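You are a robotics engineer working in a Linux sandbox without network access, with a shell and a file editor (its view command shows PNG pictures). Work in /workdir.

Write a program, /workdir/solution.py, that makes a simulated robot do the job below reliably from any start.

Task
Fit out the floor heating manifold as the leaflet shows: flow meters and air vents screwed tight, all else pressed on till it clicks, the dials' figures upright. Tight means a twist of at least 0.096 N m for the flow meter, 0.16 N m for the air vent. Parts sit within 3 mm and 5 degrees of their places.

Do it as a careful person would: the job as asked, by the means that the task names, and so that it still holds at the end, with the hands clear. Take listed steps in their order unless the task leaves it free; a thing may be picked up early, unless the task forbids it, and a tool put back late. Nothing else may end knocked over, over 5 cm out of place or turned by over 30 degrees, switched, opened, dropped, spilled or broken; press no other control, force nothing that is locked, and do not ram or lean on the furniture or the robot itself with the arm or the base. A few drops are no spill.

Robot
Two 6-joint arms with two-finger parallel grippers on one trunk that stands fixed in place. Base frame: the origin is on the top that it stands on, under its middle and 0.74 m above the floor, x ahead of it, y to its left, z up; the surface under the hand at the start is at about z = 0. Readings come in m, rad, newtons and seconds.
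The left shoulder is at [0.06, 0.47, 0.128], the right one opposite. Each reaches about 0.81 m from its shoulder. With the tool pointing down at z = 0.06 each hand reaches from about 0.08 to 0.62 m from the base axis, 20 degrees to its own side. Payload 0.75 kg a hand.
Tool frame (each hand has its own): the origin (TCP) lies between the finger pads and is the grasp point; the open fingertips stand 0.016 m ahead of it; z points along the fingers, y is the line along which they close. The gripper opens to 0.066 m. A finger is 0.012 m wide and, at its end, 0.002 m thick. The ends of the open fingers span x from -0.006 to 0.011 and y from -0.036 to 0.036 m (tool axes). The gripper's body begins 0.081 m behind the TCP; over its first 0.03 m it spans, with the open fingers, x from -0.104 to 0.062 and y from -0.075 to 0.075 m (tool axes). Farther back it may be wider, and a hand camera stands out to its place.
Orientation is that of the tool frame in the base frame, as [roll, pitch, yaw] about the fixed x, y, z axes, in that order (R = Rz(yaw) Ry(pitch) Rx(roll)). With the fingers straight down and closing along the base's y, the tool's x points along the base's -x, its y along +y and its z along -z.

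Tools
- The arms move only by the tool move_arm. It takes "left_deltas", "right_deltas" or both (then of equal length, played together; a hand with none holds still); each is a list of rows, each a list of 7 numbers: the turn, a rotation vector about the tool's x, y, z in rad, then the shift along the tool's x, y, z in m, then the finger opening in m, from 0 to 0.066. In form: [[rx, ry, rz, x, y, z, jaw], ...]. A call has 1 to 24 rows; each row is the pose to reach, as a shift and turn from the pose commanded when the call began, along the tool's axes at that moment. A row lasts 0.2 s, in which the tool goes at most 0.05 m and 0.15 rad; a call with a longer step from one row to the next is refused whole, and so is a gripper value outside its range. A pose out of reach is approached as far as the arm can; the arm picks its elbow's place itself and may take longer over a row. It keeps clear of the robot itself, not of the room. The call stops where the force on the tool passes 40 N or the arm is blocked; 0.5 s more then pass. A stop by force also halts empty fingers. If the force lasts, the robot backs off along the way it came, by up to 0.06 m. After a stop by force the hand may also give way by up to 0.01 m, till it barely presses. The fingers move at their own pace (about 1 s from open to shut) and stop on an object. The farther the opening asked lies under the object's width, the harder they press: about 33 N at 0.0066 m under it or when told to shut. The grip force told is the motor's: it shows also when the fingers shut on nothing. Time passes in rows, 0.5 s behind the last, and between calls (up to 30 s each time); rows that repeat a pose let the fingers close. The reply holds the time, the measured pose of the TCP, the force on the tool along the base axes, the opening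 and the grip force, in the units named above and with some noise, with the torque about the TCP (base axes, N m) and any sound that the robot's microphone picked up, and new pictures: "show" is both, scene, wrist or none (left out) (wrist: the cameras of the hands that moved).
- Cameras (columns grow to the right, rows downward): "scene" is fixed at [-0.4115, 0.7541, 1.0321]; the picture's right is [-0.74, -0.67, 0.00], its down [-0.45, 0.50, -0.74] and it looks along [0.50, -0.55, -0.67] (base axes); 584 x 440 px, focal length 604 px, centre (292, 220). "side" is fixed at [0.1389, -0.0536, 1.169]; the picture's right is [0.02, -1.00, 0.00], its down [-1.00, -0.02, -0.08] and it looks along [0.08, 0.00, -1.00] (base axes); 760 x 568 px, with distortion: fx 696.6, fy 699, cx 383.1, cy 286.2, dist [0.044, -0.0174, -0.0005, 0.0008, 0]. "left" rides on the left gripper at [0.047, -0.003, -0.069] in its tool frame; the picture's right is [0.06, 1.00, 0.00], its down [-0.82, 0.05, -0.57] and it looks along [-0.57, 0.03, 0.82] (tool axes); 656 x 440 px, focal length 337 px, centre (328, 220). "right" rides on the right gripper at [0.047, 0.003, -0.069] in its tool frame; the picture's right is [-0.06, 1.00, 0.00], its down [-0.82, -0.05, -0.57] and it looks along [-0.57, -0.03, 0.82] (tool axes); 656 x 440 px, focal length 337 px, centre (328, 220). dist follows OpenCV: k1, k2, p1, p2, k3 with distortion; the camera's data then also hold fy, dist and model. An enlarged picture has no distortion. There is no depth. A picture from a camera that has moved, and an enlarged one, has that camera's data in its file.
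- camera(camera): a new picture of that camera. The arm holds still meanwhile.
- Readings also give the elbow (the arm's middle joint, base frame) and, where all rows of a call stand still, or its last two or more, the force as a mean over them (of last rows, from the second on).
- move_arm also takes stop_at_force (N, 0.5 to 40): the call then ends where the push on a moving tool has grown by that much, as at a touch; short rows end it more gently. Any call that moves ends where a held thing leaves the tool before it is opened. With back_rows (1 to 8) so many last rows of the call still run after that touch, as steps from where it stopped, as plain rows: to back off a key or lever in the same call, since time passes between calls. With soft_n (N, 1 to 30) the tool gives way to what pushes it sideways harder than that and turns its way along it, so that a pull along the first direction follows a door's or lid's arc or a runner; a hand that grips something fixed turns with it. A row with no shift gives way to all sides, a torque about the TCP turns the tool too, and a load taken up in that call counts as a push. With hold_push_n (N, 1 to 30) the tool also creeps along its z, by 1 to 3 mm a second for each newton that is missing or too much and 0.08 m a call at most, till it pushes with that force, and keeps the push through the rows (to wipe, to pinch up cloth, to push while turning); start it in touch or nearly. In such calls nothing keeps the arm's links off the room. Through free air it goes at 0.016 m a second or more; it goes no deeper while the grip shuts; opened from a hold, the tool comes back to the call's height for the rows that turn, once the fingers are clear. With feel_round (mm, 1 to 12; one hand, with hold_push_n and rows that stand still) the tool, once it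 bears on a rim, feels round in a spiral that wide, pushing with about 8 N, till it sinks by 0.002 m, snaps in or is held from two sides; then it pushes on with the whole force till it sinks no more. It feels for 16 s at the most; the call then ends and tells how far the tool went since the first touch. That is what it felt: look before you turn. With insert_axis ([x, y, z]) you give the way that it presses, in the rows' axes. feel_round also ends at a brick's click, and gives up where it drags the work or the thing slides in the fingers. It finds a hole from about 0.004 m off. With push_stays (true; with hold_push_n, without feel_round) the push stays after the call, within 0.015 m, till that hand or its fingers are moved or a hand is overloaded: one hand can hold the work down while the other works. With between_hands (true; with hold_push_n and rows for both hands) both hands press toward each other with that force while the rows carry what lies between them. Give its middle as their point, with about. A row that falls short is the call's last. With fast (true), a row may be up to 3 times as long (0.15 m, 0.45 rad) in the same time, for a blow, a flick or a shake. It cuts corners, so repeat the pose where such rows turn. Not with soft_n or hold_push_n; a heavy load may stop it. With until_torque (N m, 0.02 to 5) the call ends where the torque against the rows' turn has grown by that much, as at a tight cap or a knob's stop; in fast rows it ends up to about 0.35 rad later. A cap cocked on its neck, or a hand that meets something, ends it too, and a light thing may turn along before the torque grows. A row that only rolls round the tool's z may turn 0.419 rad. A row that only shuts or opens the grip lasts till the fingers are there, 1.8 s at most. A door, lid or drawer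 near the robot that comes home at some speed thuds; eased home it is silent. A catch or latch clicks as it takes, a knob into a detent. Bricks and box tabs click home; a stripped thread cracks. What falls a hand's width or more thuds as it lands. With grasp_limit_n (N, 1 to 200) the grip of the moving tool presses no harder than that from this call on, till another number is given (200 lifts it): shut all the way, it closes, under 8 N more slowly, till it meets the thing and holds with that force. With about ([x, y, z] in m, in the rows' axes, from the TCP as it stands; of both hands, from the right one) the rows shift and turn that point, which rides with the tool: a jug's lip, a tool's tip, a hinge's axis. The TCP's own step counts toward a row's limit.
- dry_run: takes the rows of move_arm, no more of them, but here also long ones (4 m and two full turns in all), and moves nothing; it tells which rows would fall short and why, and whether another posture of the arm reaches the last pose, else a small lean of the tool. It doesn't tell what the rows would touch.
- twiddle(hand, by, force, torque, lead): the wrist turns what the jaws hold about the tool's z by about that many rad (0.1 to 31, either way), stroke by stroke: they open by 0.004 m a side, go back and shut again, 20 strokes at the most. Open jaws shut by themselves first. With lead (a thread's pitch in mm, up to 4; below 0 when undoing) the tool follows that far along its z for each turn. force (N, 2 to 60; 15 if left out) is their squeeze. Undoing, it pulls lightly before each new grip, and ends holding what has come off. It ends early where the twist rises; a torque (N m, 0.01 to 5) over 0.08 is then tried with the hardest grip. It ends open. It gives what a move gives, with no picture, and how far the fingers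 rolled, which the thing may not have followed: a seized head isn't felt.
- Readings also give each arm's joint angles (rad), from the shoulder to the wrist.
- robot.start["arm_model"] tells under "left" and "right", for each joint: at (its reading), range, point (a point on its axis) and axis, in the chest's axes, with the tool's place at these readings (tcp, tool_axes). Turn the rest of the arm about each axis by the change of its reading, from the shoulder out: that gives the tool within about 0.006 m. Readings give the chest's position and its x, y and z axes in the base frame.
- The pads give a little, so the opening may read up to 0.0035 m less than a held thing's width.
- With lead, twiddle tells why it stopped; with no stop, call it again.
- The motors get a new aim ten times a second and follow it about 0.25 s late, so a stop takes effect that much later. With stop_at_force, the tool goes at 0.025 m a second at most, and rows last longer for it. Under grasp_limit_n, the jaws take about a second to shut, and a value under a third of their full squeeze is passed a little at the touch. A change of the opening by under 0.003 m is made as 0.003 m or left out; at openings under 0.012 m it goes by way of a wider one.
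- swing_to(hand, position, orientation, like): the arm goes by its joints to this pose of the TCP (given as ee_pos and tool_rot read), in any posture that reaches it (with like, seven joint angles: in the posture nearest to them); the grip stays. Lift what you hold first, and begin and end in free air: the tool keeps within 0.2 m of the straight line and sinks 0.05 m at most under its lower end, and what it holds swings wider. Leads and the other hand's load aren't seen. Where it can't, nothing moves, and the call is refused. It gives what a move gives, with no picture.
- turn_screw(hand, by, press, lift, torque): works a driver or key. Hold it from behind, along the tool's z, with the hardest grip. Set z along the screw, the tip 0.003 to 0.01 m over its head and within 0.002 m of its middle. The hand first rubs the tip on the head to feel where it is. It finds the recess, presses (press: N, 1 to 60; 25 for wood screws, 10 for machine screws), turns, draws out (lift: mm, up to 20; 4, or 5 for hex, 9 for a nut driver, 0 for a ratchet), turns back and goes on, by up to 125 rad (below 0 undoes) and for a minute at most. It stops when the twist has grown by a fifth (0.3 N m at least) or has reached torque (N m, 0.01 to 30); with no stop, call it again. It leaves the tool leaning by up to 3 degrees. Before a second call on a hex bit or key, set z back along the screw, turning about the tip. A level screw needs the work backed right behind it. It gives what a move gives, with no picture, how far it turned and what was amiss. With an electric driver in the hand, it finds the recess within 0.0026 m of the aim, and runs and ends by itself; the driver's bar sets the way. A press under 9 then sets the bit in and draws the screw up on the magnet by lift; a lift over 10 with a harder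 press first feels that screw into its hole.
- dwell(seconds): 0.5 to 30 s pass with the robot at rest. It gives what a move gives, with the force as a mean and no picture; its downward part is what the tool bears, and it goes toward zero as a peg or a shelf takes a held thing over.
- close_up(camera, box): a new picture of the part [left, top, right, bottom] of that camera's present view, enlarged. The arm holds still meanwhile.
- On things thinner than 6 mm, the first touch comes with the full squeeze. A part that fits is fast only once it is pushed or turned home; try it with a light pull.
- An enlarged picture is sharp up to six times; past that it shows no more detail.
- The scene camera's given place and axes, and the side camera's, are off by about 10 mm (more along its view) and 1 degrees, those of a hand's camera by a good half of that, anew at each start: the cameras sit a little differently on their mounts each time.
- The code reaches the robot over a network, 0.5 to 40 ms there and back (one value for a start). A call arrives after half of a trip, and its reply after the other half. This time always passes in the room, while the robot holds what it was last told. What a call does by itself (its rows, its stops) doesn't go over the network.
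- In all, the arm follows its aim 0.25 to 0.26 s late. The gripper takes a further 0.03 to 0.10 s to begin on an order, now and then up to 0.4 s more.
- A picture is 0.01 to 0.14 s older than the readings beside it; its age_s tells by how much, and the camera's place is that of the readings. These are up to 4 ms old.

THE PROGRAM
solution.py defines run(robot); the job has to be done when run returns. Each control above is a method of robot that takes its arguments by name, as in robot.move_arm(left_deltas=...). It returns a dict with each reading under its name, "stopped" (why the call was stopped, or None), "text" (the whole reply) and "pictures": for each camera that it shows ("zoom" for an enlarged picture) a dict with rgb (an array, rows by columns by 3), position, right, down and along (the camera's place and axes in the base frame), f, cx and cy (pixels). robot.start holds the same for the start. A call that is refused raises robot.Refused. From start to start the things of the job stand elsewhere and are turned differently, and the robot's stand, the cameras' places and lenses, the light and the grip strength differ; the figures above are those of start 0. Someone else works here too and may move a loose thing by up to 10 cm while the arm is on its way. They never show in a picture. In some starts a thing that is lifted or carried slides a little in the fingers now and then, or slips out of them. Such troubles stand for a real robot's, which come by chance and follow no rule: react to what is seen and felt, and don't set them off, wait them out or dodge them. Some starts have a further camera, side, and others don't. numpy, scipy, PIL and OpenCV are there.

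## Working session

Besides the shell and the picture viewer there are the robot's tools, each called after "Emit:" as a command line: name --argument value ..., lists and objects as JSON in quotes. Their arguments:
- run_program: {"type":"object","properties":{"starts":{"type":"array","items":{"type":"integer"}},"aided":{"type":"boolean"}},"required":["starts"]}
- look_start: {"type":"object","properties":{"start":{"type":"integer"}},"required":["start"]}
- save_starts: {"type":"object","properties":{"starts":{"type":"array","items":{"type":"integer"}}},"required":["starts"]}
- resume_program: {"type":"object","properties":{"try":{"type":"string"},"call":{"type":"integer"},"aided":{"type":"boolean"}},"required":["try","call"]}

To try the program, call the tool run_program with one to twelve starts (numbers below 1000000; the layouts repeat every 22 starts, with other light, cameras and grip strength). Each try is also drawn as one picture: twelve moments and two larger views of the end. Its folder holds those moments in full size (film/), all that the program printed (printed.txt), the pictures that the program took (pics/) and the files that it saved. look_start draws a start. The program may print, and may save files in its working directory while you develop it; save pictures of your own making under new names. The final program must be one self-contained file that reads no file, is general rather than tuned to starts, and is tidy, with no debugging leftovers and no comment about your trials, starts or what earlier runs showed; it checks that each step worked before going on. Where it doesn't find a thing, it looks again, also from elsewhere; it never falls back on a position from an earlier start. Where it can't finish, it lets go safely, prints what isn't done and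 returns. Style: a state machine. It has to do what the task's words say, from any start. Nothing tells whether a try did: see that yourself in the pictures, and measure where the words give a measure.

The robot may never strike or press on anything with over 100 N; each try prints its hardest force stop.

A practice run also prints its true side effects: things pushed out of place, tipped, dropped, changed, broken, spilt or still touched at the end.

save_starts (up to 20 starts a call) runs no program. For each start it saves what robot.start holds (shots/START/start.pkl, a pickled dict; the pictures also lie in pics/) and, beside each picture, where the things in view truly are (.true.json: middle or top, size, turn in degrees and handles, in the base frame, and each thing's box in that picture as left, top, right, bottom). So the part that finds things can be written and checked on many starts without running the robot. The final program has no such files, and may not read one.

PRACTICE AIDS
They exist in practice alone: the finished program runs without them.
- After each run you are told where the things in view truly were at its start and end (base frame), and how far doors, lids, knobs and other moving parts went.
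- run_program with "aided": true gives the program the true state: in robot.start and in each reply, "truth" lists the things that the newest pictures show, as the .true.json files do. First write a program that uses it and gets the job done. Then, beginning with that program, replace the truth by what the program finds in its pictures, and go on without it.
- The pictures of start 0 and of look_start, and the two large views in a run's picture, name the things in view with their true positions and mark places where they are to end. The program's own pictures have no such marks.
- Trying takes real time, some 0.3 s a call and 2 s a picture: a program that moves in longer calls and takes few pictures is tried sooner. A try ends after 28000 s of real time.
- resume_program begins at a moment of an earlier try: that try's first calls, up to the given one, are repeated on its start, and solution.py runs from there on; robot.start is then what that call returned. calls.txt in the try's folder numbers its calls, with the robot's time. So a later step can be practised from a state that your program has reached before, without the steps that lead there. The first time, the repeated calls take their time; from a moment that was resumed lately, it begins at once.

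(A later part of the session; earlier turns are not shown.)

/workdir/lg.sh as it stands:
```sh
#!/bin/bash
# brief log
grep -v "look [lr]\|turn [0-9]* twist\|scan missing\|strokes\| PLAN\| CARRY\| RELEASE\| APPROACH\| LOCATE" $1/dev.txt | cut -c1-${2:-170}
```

Emit:
run_program --starts '[8,3,4,10]' --aided true

```text
start 8: the program ran to its end; ended at 682 s after 432 calls; force stops 0; side effects: none; picture: runs/032_start8/film.png
truly, at the start (base frame, m): flow meter middle [0.238, 0.311, 0.011], turned 151.0 degrees; locking collar middle [0.114, -0.184, 0.008], turned -118.0 degrees; adapter ring middle [0.185, -0.155, 0.006], turned 154.0 degrees; valve actuator middle [0.146, -0.337, 0.026], turned -67.0 degrees; flow meter middle [0.41, 0.203, 0.011], turned 66.0 degrees; locking collar middle [0.337, -0.435, 0.008], turned 175.0 degrees; adapter ring middle [0.155, 0.047, 0.006], turned -176.0 degrees; valve actuator middle [0.439, -0.435, 0.026], turned 141.0 degrees; flow meter middle [0.256, -0.016, 0.02], turned -153.0 degrees; locking collar middle [0.549, -0.089, 0.008], turned 109.0 degrees; adapter ring middle [0.326, -0.37, 0.006], turned 19.0 degrees; valve actuator middle [0.537, -0.24, 0.026], turned -180.0 degrees; flow meter middle [0.544, 0.359, 0.011], turned 16.0 degrees; locking collar middle [0.305, -0.289, 0.008], turned 35.0 degrees; adapter ring middle [0.192, -0.233, 0.006], turned 155.0 degrees; valve actuator middle [0.452, -0.322, 0.026], turned -47.0 degrees
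truly, at the end (base frame, m): flow meter middle [0.238, 0.311, 0.011], turned 151.0 degrees; locking collar middle [0.114, -0.184, 0.008], turned -118.0 degrees; adapter ring middle [0.185, -0.155, 0.006], turned 154.0 degrees; valve actuator middle [0.146, -0.337, 0.026], turned -67.0 degrees; flow meter middle [0.41, 0.203, 0.011], turned 66.0 degrees; locking collar middle [0.337, -0.435, 0.008], turned 175.0 degrees; adapter ring middle [0.155, 0.047, 0.006], turned -176.0 degrees; valve actuator middle [0.439, -0.435, 0.026], turned 141.0 degrees; flow meter middle [0.415, 0.005, 0.134], turned -46.0 degrees; locking collar middle [0.549, -0.089, 0.008], turned 109.0 degrees; adapter ring middle [0.326, -0.37, 0.006], turned 19.0 degrees; valve actuator middle [0.537, -0.24, 0.026], turned -180.0 degrees; flow meter middle [0.544, 0.359, 0.011], turned 16.0 degrees; locking collar middle [0.305, -0.289, 0.008], turned 35.0 degrees; adapter ring middle [0.192, -0.233, 0.006], turned 155.0 degrees; valve actuator middle [0.452, -0.322, 0.026], turned -47.0 degrees

start 3: the program ran to its end; ended at 542 s after 377 calls; force stops 0; side effects: adapter ring3 is still touched; picture: runs/032_start3/film.png
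truly, at the start (base frame, m): flow meter middle [0.44, 0.086, 0.011], turned -13.0 degrees; locking collar middle [0.302, -0.321, 0.008], turned -170.0 degrees; adapter ring middle [0.462, -0.11, 0.006], turned 163.0 degrees; valve actuator middle [0.117, -0.164, 0.026], turned -53.0 degrees; flow meter middle [0.53, 0.269, 0.011], turned -70.0 degrees; locking collar middle [0.259, -0.423, 0.008], turned -54.0 degrees; adapter ring middle [0.1, -0.285, 0.006], turned 122.0 degrees; valve actuator middle [0.321, -0.241, 0.026], turned -123.0 degrees; flow meter middle [0.183, 0.09, 0.011], turned 145.0 degrees; locking collar middle [0.393, -0.286, 0.008], turned 81.0 degrees; adapter ring middle [0.232, -0.255, 0.006], turned 175.0 degrees; valve actuator middle [0.472, -0.318, 0.026], turned -67.0 degrees; flow meter middle [0.506, 0.155, 0.011], turned 97.0 degrees; locking collar middle [0.461, -0.178, 0.008], turned 91.0 degrees; adapter ring middle [0.521, -0.238, 0.006], turned -70.0 degrees; valve actuator middle [0.477, -0.455, 0.026], turned 76.0 degrees
truly, at the end (base frame, m): flow meter middle [0.44, 0.086, 0.011], turned -13.0 degrees; locking collar middle [0.302, -0.321, 0.008], turned -170.0 degrees; adapter ring middle [0.462, -0.11, 0.006], turned 163.0 degrees; valve actuator middle [0.117, -0.164, 0.026], turned -53.0 degrees; flow meter middle [0.365, 0.055, 0.134], turned -10.0 degrees; locking collar middle [0.365, 0.055, 0.121], turned 147.0 degrees; adapter ring middle [0.1, -0.285, 0.006], turned 122.0 degrees; valve actuator middle [0.321, -0.241, 0.026], turned -123.0 degrees; flow meter middle [0.183, 0.09, 0.011], turned 145.0 degrees; locking collar middle [0.393, -0.286, 0.008], turned 81.0 degrees; adapter ring middle [0.265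, 0.055, 0.105], turned -125.0 degrees; valve actuator middle [0.472, -0.318, 0.026], turned -67.0 degrees; flow meter middle [0.506, 0.155, 0.011], turned 97.0 degrees; locking collar middle [0.461, -0.178, 0.008], turned 91.0 degrees; adapter ring middle [0.521, -0.238, 0.006], turned -70.0 degrees; valve actuator middle [0.477, -0.455, 0.026], turned 76.0 degrees

start 4: the program ran to its end; ended at 515 s after 356 calls; force stops 0; side effects: air vent1 is still touched; picture: runs/032_start4/film.png
truly, at the start (base frame, m): flow meter middle [0.008, 0.325, 0.011], turned -150.0 degrees; locking collar middle [0.207, -0.458, 0.008], turned 112.0 degrees; adapter ring middle [0.162, -0.191, 0.006], turned -75.0 degrees; valve actuator middle [0.35, -0.322, 0.026], turned -63.0 degrees; flow meter middle [0.191, 0.018, 0.011], turned 177.0 degrees; locking collar middle [0.46, 0.03, 0.008], turned 19.0 degrees; adapter ring middle [0.12, 0.041, 0.006], turned 177.0 degrees; valve actuator middle [0.333, -0.443, 0.026], turned 174.0 degrees; flow meter middle [0.384, 0.238, 0.011], turned -90.0 degrees; locking collar middle [0.41, -0.235, 0.008], turned -85.0 degrees; adapter ring middle [0.494, -0.192, 0.006], turned 160.0 degrees; valve actuator middle [0.652, -0.28, 0.026], turned -14.0 degrees; flow meter middle [0.451, 0.142, 0.011], turned 29.0 degrees; locking collar middle [0.468, -0.086, 0.008], turned 84.0 degrees; adapter ring middle [0.029, -0.169, 0.006], turned 37.0 degrees; valve actuator middle [0.609, -0.374, 0.026], turned 18.0 degrees
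truly, at the end (base frame, m): flow meter middle [0.008, 0.325, 0.011], turned -150.0 degrees; locking collar middle [0.207, -0.458, 0.008], turned 112.0 degrees; adapter ring middle [0.162, -0.191, 0.006], turned -75.0 degrees; valve actuator middle [0.35, -0.322, 0.026], turned -63.0 degrees; flow meter middle [0.3, 0.018, 0.029], turned -172.0 degrees; locking collar middle [0.46, 0.03, 0.008], turned 19.0 degrees; adapter ring middle [0.12, 0.041, 0.006], turned 177.0 degrees; valve actuator middle [0.333, -0.443, 0.026], turned 174.0 degrees; flow meter middle [0.384, 0.238, 0.011], turned -90.0 degrees; locking collar middle [0.365, 0.055, 0.121], turned 103.0 degrees; adapter ring middle [0.494, -0.192, 0.006], turned 160.0 degrees; valve actuator middle [0.652, -0.28, 0.026], turned -14.0 degrees; flow meter middle [0.365, 0.055, 0.134], turned -76.0 degrees; locking collar middle [0.468, -0.086, 0.008], turned 84.0 degrees; adapter ring middle [0.029, -0.169, 0.006], turned 37.0 degrees; valve actuator middle [0.609, -0.374, 0.026], turned 18.0 degrees

start 10: the program ran to its end; ended at 586 s after 392 calls; force stops 0; side effects: red dial is still touched; picture: runs/032_start10/film.png
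truly, at the start (base frame, m): flow meter middle [0.166, -0.031, 0.011], turned 95.0 degrees; locking collar middle [0.24, -0.124, 0.008], turned -43.0 degrees; adapter ring middle [0.108, -0.284, 0.006], turned -54.0 degrees; valve actuator middle [0.397, -0.479, 0.026], turned -145.0 degrees; flow meter middle [0.535, -0.035, 0.011], turned 17.0 degrees; locking collar middle [0.215, -0.009, 0.008], turned -165.0 degrees; adapter ring middle [0.277, -0.639, 0.006], turned 70.0 degrees; valve actuator middle [0.365, -0.613, 0.026], turned -157.0 degrees; flow meter middle [0.351, 0.275, 0.011], turned 107.0 degrees; locking collar middle [0.514, -0.169, 0.008], turned -96.0 degrees; adapter ring middle [0.309, -0.402, 0.006], turned 113.0 degrees; valve actuator middle [0.51, -0.419, 0.026], turned 133.0 degrees; flow meter middle [0.398, 0.301, 0.011], turned 52.0 degrees; locking collar middle [0.467, -0.344, 0.008], turned -70.0 degrees; adapter ring middle [0.47, -0.56, 0.006], turned -134.0 degrees; valve actuator middle [0.678, -0.497, 0.026], turned 107.0 degrees
truly, at the end (base frame, m): flow meter middle [0.166, -0.031, 0.011], turned 95.0 degrees; locking collar middle [0.24, -0.124, 0.008], turned -43.0 degrees; adapter ring middle [0.315, -0.095, 0.104], turned -79.0 degrees; valve actuator middle [0.105, 0.004, 0.026], turned 84.0 degrees; flow meter middle [0.535, -0.035, 0.011], turned 17.0 degrees; locking collar middle [0.215, -0.009, 0.008], turned -165.0 degrees; adapter ring middle [0.277, -0.639, 0.006], turned 70.0 degrees; valve actuator middle [0.365, -0.613, 0.026], turned -157.0 degrees; flow meter middle [0.415, -0.095, 0.134], turned 65.0 degrees; locking collar middle [0.514, -0.169, 0.008], turned -96.0 degrees; adapter ring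 middle [0.309, -0.402, 0.006], turned 113.0 degrees; valve actuator middle [0.315, -0.095, 0.128], turned -177.0 degrees; flow meter middle [0.398, 0.301, 0.011], turned 52.0 degrees; locking collar middle [0.415, -0.095, 0.121], turned 3.0 degrees; adapter ring middle [0.47, -0.56, 0.006], turned -134.0 degrees; valve actuator middle [0.678, -0.497, 0.026], turned 107.0 degrees
```

```bash
cd /workdir; for s in 8 3; do echo == $s; ./lg.sh runs/032_start$s 400 | grep -v "held True\|line z\|GRASP\|CHECK"; done
```

```text
== 8
27 #22   pick ('right', 'flow meter [-109.    5.   20.] tilt 64 d5.4', 'lean -72 w16 ', 'spin 0', 'score 1.2')
69 #41 INSERT flow meter 2
79 #49       hover [0.7 1.6 4.8] meant [-1.3  1.5  0. ]
98 #50       ! move_arm ['the right tool went since the first touch: [0.0081, -0.0168, -0.0012]']
98 #50       felt [ 10.5 -11.4  -0.8] home -10.0 F [ 2.2  4.9 11.9] 19 s False
100 #53 INSERT flow meter 2
124 #65       hover [-0.4  0.8 -4.3] meant [1.6 1.2 0. ]
142 #66       ! move_arm ['the right tool went since the first touch: [-0.0001, -0.0002, -0.0003]']
142 #66       felt [-0.1  0.9 -4.8] home -10.0 F [-0.6  4.4  5.3] 18 s False
147 #73     seated flow meter 2 True 0.69 138 [0.3 0.2 0.  0.1 0.1 6.1]
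147 #73 SCREW flow meter 2
357 #210     seated flow meter 2 True 0.96 130 [-0.   0.1 -0.   0.2 -0.   0.2]
357 #210 SCREW flow meter 2
547 #339     seated flow meter 2 True 0.96 131 [-0.   0.1 -0.   0.1 -0.2  0.3]
547 #339 SCREW flow meter 2
== 3
27 #22   pick ('left', 'flow meter [216. 239.  11.] tilt 96 d7.3', 'lean -110 w16 relay', 'spin 0', 'score 5.0')
57 #38 SET_DOWN 
70 #48   pick ('left', 'flow meter [-197.  -12.   11.] tilt 96 d1.0', 'lean 60 w16 ', 'spin 180', 'score 5.1')
76 #51   pick ('left', 'flow meter [-194.  -12.   11.] tilt 96 d0.9', 'lean 72 w16 ', 'spin 180', 'score 4.0')
96 #68 INSERT flow meter 2
99 #73       hover [2.  1.  2.7] meant [1.7 1.1 0. ]
106 #74       ! move_arm ['the left tool went since the first touch: [-0.0006, -0.0001, -0.0023]', 'stopped in row 2 (left hand): it sank and bears again, or is held from two sides; the commanded pose is now the measured one']
106 #74 !! Could not put the part into its seat: stopped: stopped in row 2 (left hand): it sank and bears again, or is held from two sides; the commanded pose is now the measured one.
106 #74 RECOVER 
110 #81 INSERT flow meter 2
124 #92       hover [-0.6  3.4  2.3] meant [-0.2  2.   0. ]
142 #93       ! move_arm ['the left tool went since the first touch: [0.0008, -0.001, -0.0002]']
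142 #93       felt [ 0.1 -0.6 -4. ] home -10.0 F [ 3.7 -8.2 10.5] 19 s False
148 #100     seated flow meter 2 True 0.92 93 [ 0.2 -0.1  0.  -0.2 -0.   5.6]
148 #100 SCREW flow meter 2
210 #145     seated flow meter 2 True 0.95 126 [-0.   0.  -0.   0.1 -0.2 -0.5]
210 #145   pick ('right', 'locking collar [ -56. -453.    8.] tilt 0 d9.1', 'lean -30 w33 ', 'spin 220', 'score 5.5')
235 #163 INSERT locking collar 2
256 #180       hover [ 0.3 -1.3  0.7] meant [ 1.6 -1.2  0. ]
264 #181       ! move_arm ['the right tool went since the first touch: [-0.0007, -0.0005, -0.0011]', 'heard: snap', 'stopped in row 2 (right hand): it sank and bears again, or is held from two sides; the commanded pose is now the measured one']
264 #181 !! Could not put the part into its seat: stopped: stopped in row 2 (right hand): it sank and bears again, or is held from two sides; the commanded pose is now the measured one.
264 #181 RECOVER 
268 #186     seated locking collar 2 True 0.77 101 [-1.3  0.5 -0.  -0.3 -0.3  0.9]
268 #186   pick ('left', 'air vent [157. 196.  15.] tilt 90 d5.6', 'lean -60 w30 ', 'spin 350', 'score 2.1')
295 #205 INSERT air vent on the flow bar
306 #215       hover [-0.9 -1.6  2.4] meant [-1.2 -1.6  0. ]
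312 #216       ! move_arm ['the left tool went since the first touch: [-0.0002, 0.0019, -0.0064]', 'stopped in row 2 (left hand): it sank and bears again, or is held from two sides; the commanded pose is now the measured one']
312 #216 !! Could not put the part into its seat: stopped: stopped in row 2 (left hand): it sank and bears again, or is held from two sides; the commanded pose is now the measured one.
312 #216 RECOVER 
317 #223 INSERT air vent on the flow bar
330 #234       hover [2.6 1.1 3.7] meant [1.6 1.2 0. ]
344 #235       ! move_arm ['the left tool went since the first touch: [-0.0028, 0.0017, -0.0054]', 'stopped in row 2 (left hand): it sank and bears again, or is held from two sides; the commanded pose is now the measured one']
344 #235 !! Could not put the part into its seat: stopped: stopped in row 2 (left hand): it sank and bears again, or is held from two sides; the commanded pose is now the measured one.
344 #235 RECOVER 
348 #242 INSERT air vent on the flow bar
359 #253       hover [-2.3  0.1  1.3] meant [-2.   0.2  0. ]
378 #254       ! move_arm ['the left tool went since the first touch: [0.0003, 0.0002, -0.0007]']
378 #254       felt [-0.6 -1.  -6.1] home -10.0 F [  8.2 -10.4   7.5] 18 s False
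382 #261     seated air vent on the flow bar True 0.89 116 [ 0.5  0.  -0.  -0.  -0.2  4.6]
382 #261 SCREW air vent on the flow bar
460 #314     seated air vent on the flow bar True 0.71 143 [-1.5  0.7 -0.   0.6 -0.5 -3.6]
460 #314   pick ('right', 'adapter ring [ -82. -284.    6.] tilt 0 d6.4', 'lean -15 w36 ', 'spin 10', 'score 4.7')
482 #333 INSERT adapter ring 2
494 #343       hover [-3.   0.8  2.3] meant [-2.  -0.4  0. ]
502 #344       ! move_arm ['the right tool went since the first touch: [0.0017, -0.0037, -0.0102]', 'stopped in row 2 (right hand): it sank and bears again, or is held from two sides; the commanded pose is now the measured one']
502 #344 !! Could not put the part into its seat: stopped: stopped in row 2 (right hand): it sank and bears again, or is held from two sides; the commanded pose is now the measured one.
502 #344 RECOVER 
507 #351 INSERT adapter ring 2
516 #359       hover [0.6 1.5 2.7] meant [0.9 1.8 0. ]
522 #360       ! move_arm ['the right tool went since the first touch: [-0.0016, -0.0033, -0.0094]', 'stopped in row 2 (right hand): it sank and bears again, or is held from two sides; the commanded pose is now the measured one']
522 #360 !! Could not put the part into its seat: stopped: stopped in row 2 (right hand): it sank and bears again, or is held from two sides; the commanded pose is now the measured one.
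522 #360 RECOVER 
527 #367 INSERT adapter ring 2
537 #376       hover [-0.1 -4.5  1.4] meant [ 0.8 -1.8  0. ]
542 #377       ! move_arm ['the right tool went since the first touch: [-0.0003, 0.0023, -0.0102]', 'stopped in row 2 (right hand): it sank and bears again, or is held from two sides; the commanded pose is now the measured one']
542 #377 !! Could not put the part into its seat: stopped: stopped in row 2 (right hand): it sank and bears again, or is held from two sides; the commanded pose is now the measured one.
```

```bash
cd /workdir && ls && wc -l src/* && cat mk.py && cat harness.py && cat lg.sh
```

```text
__pycache__
a1.txt
a2.txt
ba0.py
cal.pkl
cal2.pkl
cam.py
colours.pkl
dev.py
e1.py
e2.py
e3.py
ed.py
g.json
geo0.py
h_feel.py
h_fric.py
h_gap.py
h_lash.py
h_order.py
h_survey.py
h_x.py
harness.py
kin.py
leaflets.pkl
lg.sh
lib.py
mk.py
mont.py
mounts.pkl
o1.txt
o2.txt
off.py
pics
plot.py
rows11.pk
rows2.pk
runs
shots
solution.py
src
src_bak1
src_bak2
start0
t1.py
t10.py
t11.py
t12.py
t13.py
t14.py
t15.py
t16.py
t17.py
t18.py
t19.py
t2.py
t20.py
t21.py
t22.py
t23.py
t24.py
t25.py
t26.py
t27.py
t28.py
t29.py
t3.py
t30.py
t31.py
t32.py
t33.py
t34.py
t35.py
t36.py
t37.py
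t38.py
t39.py
t4.py
t40.py
t41.py
t42.py
t43.py
t44.py
t45.py
t46.py
t47.py
t48.py
t49.py
t5.py
t50.py
t51.py
t52.py
t53.py
t54.py
t55.py
t56.py
t57.py
t58.py
t59.py
t6.py
t60.py
t61.py
t62.py
t63.py
t64.py
t65.py
t66.py
t67.py
t7.py
t8.py
t9.py
truth1.pkl
v
views.pkl
worlds.py
x.py
zooms.pkl
   103 src/a_base.py
   227 src/b_shapes.py
    94 src/c_bench.py
   142 src/c_parts.py
   168 src/d_view.py
   226 src/d_xfind.py
   181 src/e_hand.py
   189 src/f_plan.py
   170 src/g_arm.py
   260 src/h_room.py
   143 src/i_choose.py
   389 src/j_job.py
  2292 total
# usage: mk.py [final] | [hook.py ...] [resume=path]
import sys,glob
s=''.join(open(f).read() for f in sorted(glob.glob('/workdir/src/*.py')))
if 'final' not in sys.argv:
    s+=open('/workdir/harness.py').read().replace("print(f\"Could","say(f\"Could")
    s=s.replace('print(f"Could not','say(f"!! Could not')
    for a in sys.argv[1:]:
        s+='\n_RESUME=%r\n'%('/workdir/'+a[7:]) if a.startswith('resume=') else '\n'+open(a).read()
compile(s,'solution','exec'); open('/workdir/solution.py','w').write(s)


# ================= development harness (not part of the final program)
import os as _os, pickle as _pk, time as _time, sys as _sys, traceback as _tb, json as _json
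np.set_printoptions(precision=1, suppress=True, linewidth=200)
_S = {'clock': 0, 'calls': 0, 'n': 0, 'log': []}
def say(*a): print('%.0f #%d' % (_S['clock'], _S['calls']), *a, file=open('dev.txt', 'a'))
def _tw(t): return t * np.r_[[1 / DEG] * 3, [1e3] * 3]
class _Robot:
    def __init__(s, r): s.__dict__.update(r=r, start=r.start, Refused=r.Refused)
    def __getattr__(s, name):
        if name.startswith('__'): raise AttributeError(name)
        def f(**k):
            _S['calls'] += 1
            try: r = getattr(s.r, name)(**k)
            except s.Refused: _S['calls'] -= 1; raise
            _S['clock'] = r.get('clock', _S['clock'])
            extra = [l for l in r['text'].split('\n') if l and not l.startswith(('clock', 'left_', 'right_', 'left joints allow', 'right joints allow', 'chest', 'stops so', 'taken', 'truth'))]
            if extra and name not in ('camera', 'close_up'): say('      !', name, str(extra)[:420])
            return r
        return f
def _wrap(cls, name, after):
    old = getattr(cls, name)
    def new(s, *a, **k):
        t = _time.process_time(); r = old(s, *a, **k); _S['t' + name] = _S.get('t' + name, 0) + _time.process_time() - t
        after(s, r, *a, **k); return r
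    setattr(cls, name, new)
_COL = [(255,0,255),(0,255,0),(255,255,0),(0,255,255),(255,0,0),(0,0,255),(255,0,0)]
def _keep(view, tag, *E):
    im = view.rgb.copy()
    for e in E:
        e, px, n = view.trace(e)
        for p, m in zip(px, e.material): cv2.circle(im, tuple((p * 16).round().astype(int).tolist()), 12, _COL[m], -1, cv2.LINE_AA, 4)
    cv2.imwrite('o%04d_%s.jpg' % (_S['calls'], tag), im[..., ::-1], [1, 88])
def _desc(p): return '%s %s tilt %.0f d%.1f' % (p.kind.name, (p.middle * 1e3).round(), np.arccos(np.clip(p.pose.axis[2], -1, 1)) / DEG, p.doubt * 1e3)
_old_absorb = Calibration.absorb
def _absorb(s, at, pivot, fit): _S['fit'] = '%.2f %d %s' % (fit.share, fit.count, _tw(Pose(pivot).twist_to(fit.pose @ Pose(pivot)))); _old_absorb(s, at, pivot, fit)
Calibration.absorb = _absorb
def _look(s, v, arm):
    say('    look', arm.hand[0], _S['fit'] if v.anchored else 'free'); _S['view'] = v
    _pk.dump(dict(rgb=v.rgb, f=v.f, centre=v.centre, cam=(v.camera.p, v.camera.R), tool=(arm.tool.p, arm.tool.R), jaw=arm.jaw, hand=arm.hand, q=arm.q, bench=s.calibration.state[:4].copy(), leaflet=(s.leaflet.p, s.leaflet.R), state=_S.get('state'),
                  held=s.held and (s.held.kind.name, s.held.pose.p, s.held.pose.R), seats=[(t.filled, t.done) for t in s.seats], loose=[(p.kind.name, p.pose.p, p.pose.R, p.doubt) for p in s.loose], other=[a.q for a in s.arms]), open('v%04d.pk' % _S['calls'], 'wb'))
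_wrap(Room, 'look', _look)
def _scan(s, r, arm, view):
    _keep(view, 'scan', *[p.kind.shape.edges(p.pose, view.camera.p) for p in s.loose]); now = {id(p): _desc(p) for p in s.loose}; was = _S.get('known', {})
    say('    scan missing', [s.missing(k) for k in KINDS], 'interest %.0f' % s.interest.sum(), '+', [d for i, d in now.items() if i not in was], '-', [d for i, d in was.items() if i not in now]); _S['known'] = now; _S.setdefault('refs', []).extend(s.loose)
_wrap(Room, 'scan', _scan)
_old_locate = View.locate
def _locate(s, *a, **k): _S['prev'] = _S.get('last'); f = _S['last'] = _old_locate(s, *a, **k); return f
View.locate = _locate
def _held(s, r, arm, view):
    H = s.held.pose; say('    held', r, '%.2f/%.2f %d' % (_S['prev'].share, _S['last'].share, _S['last'].count), 'slid', _tw((arm.tool @ H).twist_to(_S['last'].pose)), 'mid', s.held.middle * 1e3, 'lean %.1f %.1f' % (np.arctan2(H.axis[0], -H.axis[2]) / DEG, np.arcsin(H.axis[1]) / DEG), 'jaw %.1f' % (arm.jaw * 1e3))
    _keep(view, 'held', s.held.kind.shape.edges(arm.tool @ H, view.camera.p))
_wrap(Room, 'sight_held', _held)
def _seated(s, r, arm, view, seat):
    f = _S['last']; say('    seated', seat.name, r is not None, '%.2f %d' % (f.share, f.count), _tw(seat.at(seat.home).twist_to(f.pose))); _keep(view, 'seated', seat.kind.shape.edges(f.pose, view.camera.p))
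_wrap(Room, 'sight_seated', _seated)
def _choose(s, p):
    say('  pick', p and (p.arm.hand, _desc(p.part), 'lean %.0f' % (np.arctan2(-p.grip.pose.axis[0], -p.grip.pose.axis[2]) / DEG) + " w%.0f %s" % (p.grip.width * 1e3, "relay" if p.relay else ""), 'spin %.0f' % (p.spin / DEG), 'score %.1f' % (p.score * 1e3)))
_wrap(Chooser, 'choose', _choose)
def _line(s, r, goal, *a, **k):
    if _S.get('state') in ('GRASP', 'SET_DOWN') and k.get('step'): say('      line z %.1f' % (goal.p[2] * 1e3), _tw(goal.twist_to(s.tool))[3:], 'F', s.force)
_wrap(Arm, 'line', _line)
_wrap(Arm, 'press', lambda s, r, tool, point, force: say('      press %.0f' % force, 'z %.1f' % (point[2] * 1e3), _tw(tool.twist_to(s.tool)), 'F', s.force))
def _follow(s, r, path, *a, **k):
    if 'lead' in k: say('      turn %.0f twist %.2f z %.1f jaw %.1f' % (len(path) * 10, s.twist, s.tool.p[2] * 1e3, s.jaw * 1e3), 'F', s.force, 'T', np.array(_S['reply'][s.hand + '_ft_torque']) * 100)
_wrap(Arm, 'follow', _follow)
_wrap(Space, 'strokes', lambda s, r, *a: say('    strokes', s.arm.hand, 'lean %.0f angle %.0f' % (r.lean / DEG, r.angle / DEG)))
for _c, _n in ((Space, 'route'), (Room, 'next_vantage')): _wrap(_c, _n, lambda *a, **k: None)
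class _Pickler(_pk.Pickler):
    def persistent_id(s, o):
        if isinstance(o, _Robot): return 'robot'
        if isinstance(o, Kind): return o.name
        if isinstance(o, State): return 'S:' + o.name
    def reducer_override(s, o):
        if isinstance(o, type) and globals().get(o.__name__) is o and o.__module__ == __name__: return eval, ('__import__("builtins")._G[%r]' % o.__name__,)
        return NotImplemented
class _Unpickler(_pk.Unpickler):
    def persistent_load(s, i): return _S['robot'] if i == 'robot' else State[i[2:]] if i[:2] == 'S:' else next(k for k in KINDS if k.name == i)
import builtins as _b; _b._G = globals()
_old_step = Job.step
def _step(s, state):
    _S['state'] = state.name; say(state.name, s.seat.name if s.seat and state.name in ('INSERT', 'SCREW') else '')
    with open('j%04d.pk' % _S['calls'], 'wb') as f: _Pickler(f).dump((s, state, _S['calls']))
    r = _old_step(s, state)
    return _HOOK(s, state, r)
Job.step = _step
def _HOOK(job, state, nxt): return nxt
_RESUME = None
def run(robot):
    R = _S['robot'] = _Robot(robot)
    try:
        if _RESUME:
            job, state, _S['calls'] = _Unpickler(open(_RESUME, 'rb')).load(); R.start = _pk.load(open(_os.path.dirname(_RESUME) + '/start.pk', 'rb'))
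        else:
            job, state = Job(R), State.LOCATE
        _pk.dump(R.start, open('start.pk', 'wb'))
        job.run(state)
    except Exception:
        say(_tb.format_exc()); print('crashed')
    say({k: round(v) for k, v in _S.items() if k[0] == 't'}, 'cpu', round(_time.process_time()))
_old_take = Arm.take
def _take(s, reply):
    _old_take(s, reply); _S['reply'] = reply
Arm.take = _take
_old_send = Arm.send
def _send(s, aims, **o):
    try: _old_send(s, aims, **o)
    finally:
        with open('moves.pk', 'ab') as f: _pk.dump((_S['calls'], _S.get('state'), s.hand, np.array(aims), s.q, s.force, np.array(_S['reply'][s.hand + '_ft_torque']), s.jaw, _S['clock']), f)
Arm.send = _send

_wrap(Job, 'sink', lambda s, r, offset, rim, floor: say('      sink off', offset[:2] * 1e3, 'rim %+.1f depth %.1f' % ((rim - s.seat.gate) * 1e3, (rim - r) * 1e3), 'at', (s.held_end - s.seat.spot)[:2] * 1e3, 'F', s.arm.force))
_old_read = read_dial
def read_dial(view, pose):
    r = _old_read(view, pose); say('    dial', r and '%.1f' % (np.arctan2(r.R[1, 0], r.R[0, 0]) / DEG)); return r
#!/bin/bash
# brief log
grep -v "look [lr]\|turn [0-9]* twist\|scan missing\|strokes\| PLAN\| CARRY\| RELEASE\| APPROACH\| LOCATE" $1/dev.txt | cut -c1-${2:-170}
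```

```bash
cd /workdir && cat src/j_job.py
```

```text
# ---------------------------------------------------------------- the job

class State(enum.Enum):
    """Each state is the method of Job of the same name, which returns the next state."""
    LOCATE = "find the manifold and the leaflet"
    PLAN = "choose the next part"
    SEARCH = "look for a part that is missing"
    APPROACH = "bring the hand over the part"
    GRASP = "take the part"
    CARRY = "bring the part over its seat"
    SET_DOWN = "lay the part on the table for another grip"
    INSERT = "put the part into its seat"
    PRESS = "press the part till it clicks"
    RELEASE = "let go of the part in its seat"
    SCREW = "screw the part tight"
    CHECK = "look at the part in its seat"
    RECOVER = "get clear after a mishap"
    FINISH = "let go, withdraw and report"
    END = "end"


MOST_STATES, MOST_TRIES, MOST_SEARCHES, MOST_MISHAPS = 900, 10, 30, 60
# Poses of the left tool from which to look at the manifold: x, y, z in mm, yaw and tilt in degrees.
FIRST_VIEWS = ((-125, 120, 280, -25, 5), (-20, 70, 210, -110, -20), (20, 150, 220, 10, 5), (-70, 140, 270, -40, 0),
               (-40, 230, 280, -70, 0), (-60, 30, 260, -50, -15), (-150, 40, 260, 0, 10))
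# Offsets at which a part is tried on its seat: along the hand, where its camera judges worst, and sideways.
PECKS = np.array([(0, 0), (1.3, 0), (-1.3, 0), (0.6, 1.2), (-0.6, -1.2), (-0.6, 1.2), (0.6, -1.2), (2.6, 0), (-2.6, 0)]) * MM
MOST_PUSH = 36
THREAD_PITCH, THREAD_TURNS = 1.6 * MM, 2.8
TIGHT_MARGIN, WRIST_FRICTION = 1.25, 0.04


class Job:
    def __init__(self, robot):
        self.room = Room(robot)
        self.arm = self.room.arms[0]
        self.pick = self.seat = self.spin = None
        self.spoilt = []
        self.searches = self.mishaps = self.fumbles = 0

    def run(self, state=State.LOCATE):
        for count in itertools.count():
            if state is State.END:
                return
            state = self.step(State.FINISH if count == MOST_STATES else state)

    def step(self, state):
        try:
            return getattr(self, state.name.lower())()
        except Mishap as mishap:
            print(f"Could not {state.value}: {mishap}.")
            self.mishaps += 1
            return State.RECOVER if self.mishaps < MOST_MISHAPS else State.FINISH

    # -- moves and looks that several states use

    def go(self, arm, q, opening=None):
        """Takes an arm to a posture through free air."""
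        held = self.room.held
        if not arm.in_step:
            arm.swing(arm.q)
        load = held and (held.pose(held.kind.shape.hull), 0)
        path = self.room.space(arm).route(q, max(arm.jaw, min(opening or 0, JAW_OPEN)), load)
        if path is None:
            raise Mishap("there is no clear way")
        arm.grip = opening or arm.grip
        arm.follow(path, spin=0.135 if held else 0.25)

    def travel(self, arm, q, opening=None):
        """The same, once the other arm is out of the way."""
        for other in self.room.arms:
            if other is not arm and not other.at_rest:
                self.arm = other
                self.go(other, REST, JAW_OPEN)
        self.arm = arm
        self.go(arm, q, opening)

    def travel_to(self, arm, tool, opening=None):
        q = self.room.space(arm).posture(tool)
        if q is None:
            raise Mishap("a pose is out of reach")
        self.travel(arm, q, opening)

    def look_from(self, arm, q):
        self.travel(arm, q, JAW_OPEN)
        return self.room.look(arm)

    def look_at_held(self):
        """Checks the hold and finds the part in the fingers. Tells whether it was seen."""
        self.arm.check_hold()
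        view = self.room.look(self.arm)
        seen = self.room.sight_held(self.arm, view)
        if seen and self.room.held.kind in DIALS:
            upright = read_dial(view, self.arm.tool @ self.room.held.pose)
            self.room.held.read = upright is not None
            if upright:
                self.room.held.pose = self.arm.tool.inv @ upright
        return seen

    def look_at_seat(self, view):
        """The pose of the part in the seat, a dial's with its x to the top of its figures, or None."""
        pose = self.room.sight_seated(self.arm, view, self.seat)
        return read_dial(view, pose) if pose and self.seat.kind in DIALS else pose

    def tool_for(self, height, offset=0):
        """The tool's pose that has the held part upright over its seat at this height."""
        return self.seat.at(height, self.spin).shifted(offset) @ self.room.held.pose.inv

    @property
    def held_end(self):
        return (self.arm.tool @ self.room.held.pose).p

    @property
    def held_grip(self):
        return Grip(self.room.held.pose.inv, self.arm.width)

    def let_go(self):
        self.arm.relax()
        self.room.held = None
        self.arm.set_grip(max(self.arm.jaw, self.arm.width) + PLAY)
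        self.arm.line(backed(self.arm.tool, STAND_OFF))

    def hover(self, offset, rim):
        self.arm.line(self.tool_for(rim + 3 * MM, offset), within=0.5 * MM)

    def sink(self, offset, rim, floor):
        """Lowers the part past the rim till it bears on something. Gives the height at which it stops."""
        for height in np.arange(rim - 3.5 * MM, floor - 1.5 * MM, -3 * MM):
            self.arm.line(self.tool_for(height, offset), step=4 * MM)
            if self.held_end[2] - height > 2.6 * MM or self.arm.clicked:
                break
        return self.held_end[2]

    def draw_out(self):
        """Lifts the part off its seat, for another try as it is or in a new grip."""
        self.arm.line(self.tool_for(self.seat.mouth + HOVER))
        return State.INSERT if self.seat.tries % 2 else State.SET_DOWN

    def stroke(self, strokes, point):
        """Grips the part in its seat and turns it once, or till it is tight. Gives the number of spins made."""
        arm, seat, path = self.arm, self.seat, strokes.path
        arm.pinch(seat.kind.width)
        done = stiff = 0
        while done < len(path) - 1 and not seat.fast:
            count = min(2 if stiff else 9 if seat.turned < (THREAD_TURNS - 0.9) * TURN else 5, len(path) - 1 - done)
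            arm.follow(arm.q + path[done + 1:done + count + 1] - path[done], spin=strokes.spin, **arm.bearing_down(point, 3))
            done += count
            seat.turned += count * SPINS[1]
            stiff = stiff + 1 if arm.twist > TIGHT_MARGIN * seat.torque + WRIST_FRICTION else 0
            seat.fast = stiff == 2
        arm.relax()
        arm.set_grip(seat.kind.width + 1.5 * PLAY)
        return done

    # -- the states

    def locate(self):
        room, views = self.room, []
        for arm in room.arms[::-1]:
            side, anchored = SIDE[arm.hand], 0
            for x, y, z, yaw, tilt in FIRST_VIEWS:
                tool = Pose(np.array([x, y * side, z]) * MM, about_z(yaw * side * DEG) @ DOWN @ about_y(tilt * DEG))
                if anchored < 3 and (q := room.space(arm).nearest_posture(tool)) is not None:
                    view = self.look_from(arm, q)
                    anchored += view.anchored
                    views += [(arm, view)] * view.anchored
            if anchored < 2:
                print("The manifold was not found.")
                return State.FINISH
        room.leaflet = find_leaflet([view for _, view in views])
        room.wonder()
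        for arm, view in views:
            room.scan(arm, view)
        return State.PLAN

    def plan(self):
        seats = [seat for seat in self.room.seats if not seat.done]
        if not seats or any(seat.tries >= MOST_TRIES for seat in seats):
            return State.FINISH
        self.seat = next((seat for seat in seats if seat.filled), None)
        if self.seat:
            return State.SCREW
        self.pick = Chooser(self.room, seats[0].kind, self.spoilt).choose()
        return State.APPROACH if self.pick else State.SEARCH

    def search(self):
        room = self.room
        self.searches += 1
        if self.searches > MOST_SEARCHES:
            return State.FINISH
        if self.searches == 1:
            kind = next(seat.kind for seat in room.seats if not seat.done)
            for part in room.loose:
                if part.kind is kind:
                    part.doubt = 10 * MM
                    room.wonder(part.middle)
        if room.interest.sum() < 15:
            room.wonder()
        if vantage := room.next_vantage():
            room.scan(vantage[0], self.look_from(*vantage))
        return State.PLAN

    def approach(self):
        room, pick = self.room, self.pick
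        arm, part, planned = pick.arm, pick.part, pick.tool
        self.spoilt.append(dataclasses.replace(pick, part=dataclasses.replace(part)))
        self.travel_to(arm, backed(planned, STAND_OFF), pick.grip.opening + PLAY)
        view = room.look(arm)
        part.doubt = max(part.doubt, 3 * MM)
        room.scan(arm, view)
        if part not in room.loose:
            return State.PLAN
        if part.kind in DIALS and not part.read and (upright := read_dial(view, part.pose)):
            part.pose, part.read = upright, True
            self.spoilt.pop()
            return State.PLAN
        rating = Chooser(room, part.kind).rate_pick(arm, part, pick.grip, pick.spin, -math.inf)
        shift = planned.twist_to(pick.tool)
        if norm(shift[3:]) > 12 * MM or norm(shift[:3]) > 0.4 or rating < min(0, pick.score - 1.5 * MM):
            return State.PLAN
        return State.GRASP

    def grasp(self):
        room, pick = self.room, self.pick
        arm, part = pick.arm, pick.part
        if room.space(arm, part).rate([pick.tool], arm.jaw) < GOOD:
            arm.grip = pick.grip.opening
        arm.line(backed(pick.tool, 17 * MM))
        found = room.finder(arm, room.look(arm)).again(part)
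        if not found:
            arm.line(backed(pick.tool, STAND_OFF))
            room.lose(part)
            return State.PLAN
        part.pose = found.pose
        arm.line(backed(pick.tool, 15 * MM), within=(0.5 if pick.relay else 1) * MM)
        arm.line(pick.tool, step=6 * MM)
        if (pick.tool.p - arm.tool.p) @ pick.tool.axis > 4 * MM:
            raise Mishap("the fingers met something")
        room.loose.remove(part)
        room.held = Part(part.kind, arm.tool.inv @ part.pose, read=part.read)
        room.held.pose.p[1] -= room.held.pose(pick.grip.pose(0.01 * Z)[2] * Z)[1]
        room.taken = dataclasses.replace(room.held, doubt=(10 if part.propped else 2) * MM)
        self.searches = self.fumbles = 0
        arm.pinch(pick.grip.width)
        arm.line(arm.tool.shifted((2 * LIFT if part.on_seat else LIFT) * Z))
        seen = self.look_at_held()
        if seen:
            self.spoilt.pop()
        return State.CARRY if seen and not pick.relay else State.SET_DOWN

    def carry(self):
        held, arm = self.room.held, self.arm
        if held.kind in DIALS and not held.read:
            return State.SET_DOWN
        spins = (0.0,) if held.read else tuple(SPINS)
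        _, self.spin, self.seat = Chooser(self.room, held.kind).seat_for(arm, self.held_grip, spins)
        if self.seat is None:
            return State.SET_DOWN
        arm.clicked = False
        self.travel_to(arm, self.tool_for(self.seat.mouth + HOVER))
        return State.INSERT if self.look_at_held() else State.SET_DOWN

    def set_down(self):
        room, arm, held, self.seat = self.room, self.arm, self.room.held, None
        chooser = Chooser(room, held.kind)
        staged = chooser.stage(arm, self.held_grip) or next(chooser.stagings(arm, self.held_grip), None)
        laid, tool = staged if staged and self.fumbles < 4 else (self.pick.part, self.pick.part.pose @ held.pose.inv)
        end = tool @ held.pose
        self.travel_to(arm, tool.shifted(LIFT * Z))
        self.look_at_held()
        tool = end @ room.held.pose.inv
        arm.line(tool.shifted(8 * MM * Z))
        arm.line(tool.shifted(-1.5 * MM * Z), step=4 * MM)
        laid.doubt = 10 * MM
        room.loose.append(laid)
        self.let_go()
        room.scan(arm, room.look(arm))
        return State.PLAN

    def insert(self):
        seat, arm = self.seat, self.arm
        seat.tries += 1
        if seat.mouth > seat.gate:
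            arm.line(self.tool_for(seat.mouth + 3 * MM), within=1.2 * MM)
            arm.line(self.tool_for(seat.gate + 8 * MM), step=12 * MM)
        arm.line(self.tool_for(seat.gate + 4 * MM), within=1 * MM)
        if self.look_at_held():
            across, rim = unit(arm.tool.R[:, 1] * (1, 1, 0)), seat.gate
            if seat.torque:
                self.hover(5 * MM * across, rim + 1 * MM)
                rim = self.sink(5 * MM * across, rim, rim - 8 * MM)
                arm.line(arm.tool.shifted(3 * MM * Z))
            for along, sideways in PECKS:
                offset = along * np.cross(Z, across) + sideways * across
                self.hover(offset, rim)
                if self.sink(offset, rim, rim - seat.gate + seat.home) < rim - 3.3 * MM or arm.clicked:
                    return State.RELEASE if seat.torque else State.PRESS
                arm.line(arm.tool.shifted(3 * MM * Z))
        return self.draw_out()

    def press(self):
        arm, force = self.arm, 14
        offset = (self.held_end - self.seat.spot) * (1, 1, 0)
        for _ in range(12):
            if not arm.clicked:
                arm.press(self.tool_for(self.held_end[2], offset), self.held_end, force)
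                force += min(12, 1.2 * (MOST_PUSH - norm(arm.force)))
        if not arm.clicked:
            arm.relax()
        return State.RELEASE if arm.clicked else self.draw_out()

    def release(self):
        self.seat.filled, self.seat.fast = True, self.arm.clicked and not self.seat.torque
        self.let_go()
        return State.CHECK

    def screw(self):
        room, seat = self.room, self.seat
        seat.tries += 1
        opening, point = seat.kind.width + 1.5 * PLAY, seat.at(seat.entered + 38 * MM).p
        strokes = max((room.space(arm, seat).strokes(point, opening) for arm in room.arms), key=lambda option: option.value)
        if not strokes.postures:
            raise Mishap("no hand can turn it")
        arm, limit = strokes.arm, seat.turned + 5 * TURN
        self.travel_to(arm, backed(strokes.tools[0], STAND_OFF), opening)
        room.look(arm)
        while seat.turned < limit and not seat.fast:
            first = strokes.tools[0].shifted(-THREAD_PITCH * np.clip(seat.turned / TURN - 0.5, 0, THREAD_TURNS) * Z)
            if norm((first.p - arm.tool.p) * (1, 1, 0.4)) > 1.3 * MM:
                arm.line(first, within=1 * MM)
            done = self.stroke(strokes, point)
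            if not seat.fast:
                arm.follow(arm.q + strokes.path[done - 1::-1] - strokes.path[done], spin=max(strokes.spin, 0.25))
        arm.line(backed(arm.tool, STAND_OFF))
        return State.CHECK

    def check(self):
        room, seat = self.room, self.seat
        pose = self.look_at_seat(room.look(self.arm))
        top = seat.part.pose((seat.kind.shape.top + 3 * MM) * Z)
        if not pose and (vantage := room.vantage([self.arm], top, 0.15, top[None], np.ones(1))):
            pose = self.look_at_seat(self.look_from(*vantage))
        home = pose and pose.p[2] < seat.home + 2.5 * MM and abs(turn_vector(pose.R)[2]) < 4 * DEG
        seat.done = seat.fast = bool(seat.fast and home)
        seat.filled = seat.done or bool(pose and seat.torque)
        if not pose:
            seat.turned = 0.0
            room.wonder(seat.spot)
        elif not seat.filled:
            room.loose.append(Part(seat.kind, seat.at(pose.p[2], turn_vector(pose.R)[2]), read=seat.kind in DIALS))
        return State.PLAN

    def recover(self):
        room, arm, held, seat = self.room, self.arm, self.room.held, self.seat
        at_seat = held and seat and norm(self.held_end - seat.at(seat.gate).p) < seat.mouth - seat.gate + 2 * HOVER
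        if at_seat and (arm.clicked or not arm.holding):
            return State.RELEASE
        if held and arm.holding:
            self.fumbles += 1
            with contextlib.suppress(Mishap):
                arm.line(arm.tool.shifted((seat.mouth + HOVER - self.held_end[2] if at_seat else 2 * HOVER) * Z))
            return State.CARRY if self.look_at_held() and self.fumbles < 3 and not self.pick.relay else State.SET_DOWN
        if held:
            room.wonder(self.held_end)
        room.held = None
        with contextlib.suppress(Mishap):
            arm.set_grip(arm.grip or max(arm.jaw, arm.width) + PLAY)
            arm.line(backed(arm.tool, STAND_OFF if arm.tool.p[2] < 0.18 else 0))
        if seat and seat.filled and not seat.done:
            return State.CHECK
        room.scan(arm, room.look(arm))
        return State.PLAN

    def finish(self):
        if self.room.held and self.arm.holding:
            with contextlib.suppress(Mishap):
                self.set_down()
        for arm in sorted(self.room.arms, key=lambda arm: arm is not self.arm):
            with contextlib.suppress(Mishap):
                self.go(arm, REST, None if arm.holding else JAW_OPEN)
        undone = [seat.name for seat in self.room.seats if not seat.done]
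        print("Not done: " + ", ".join(undone) if undone else "The manifold is fitted out.")
        return State.END


def run(robot):
    Job(robot).run()
```

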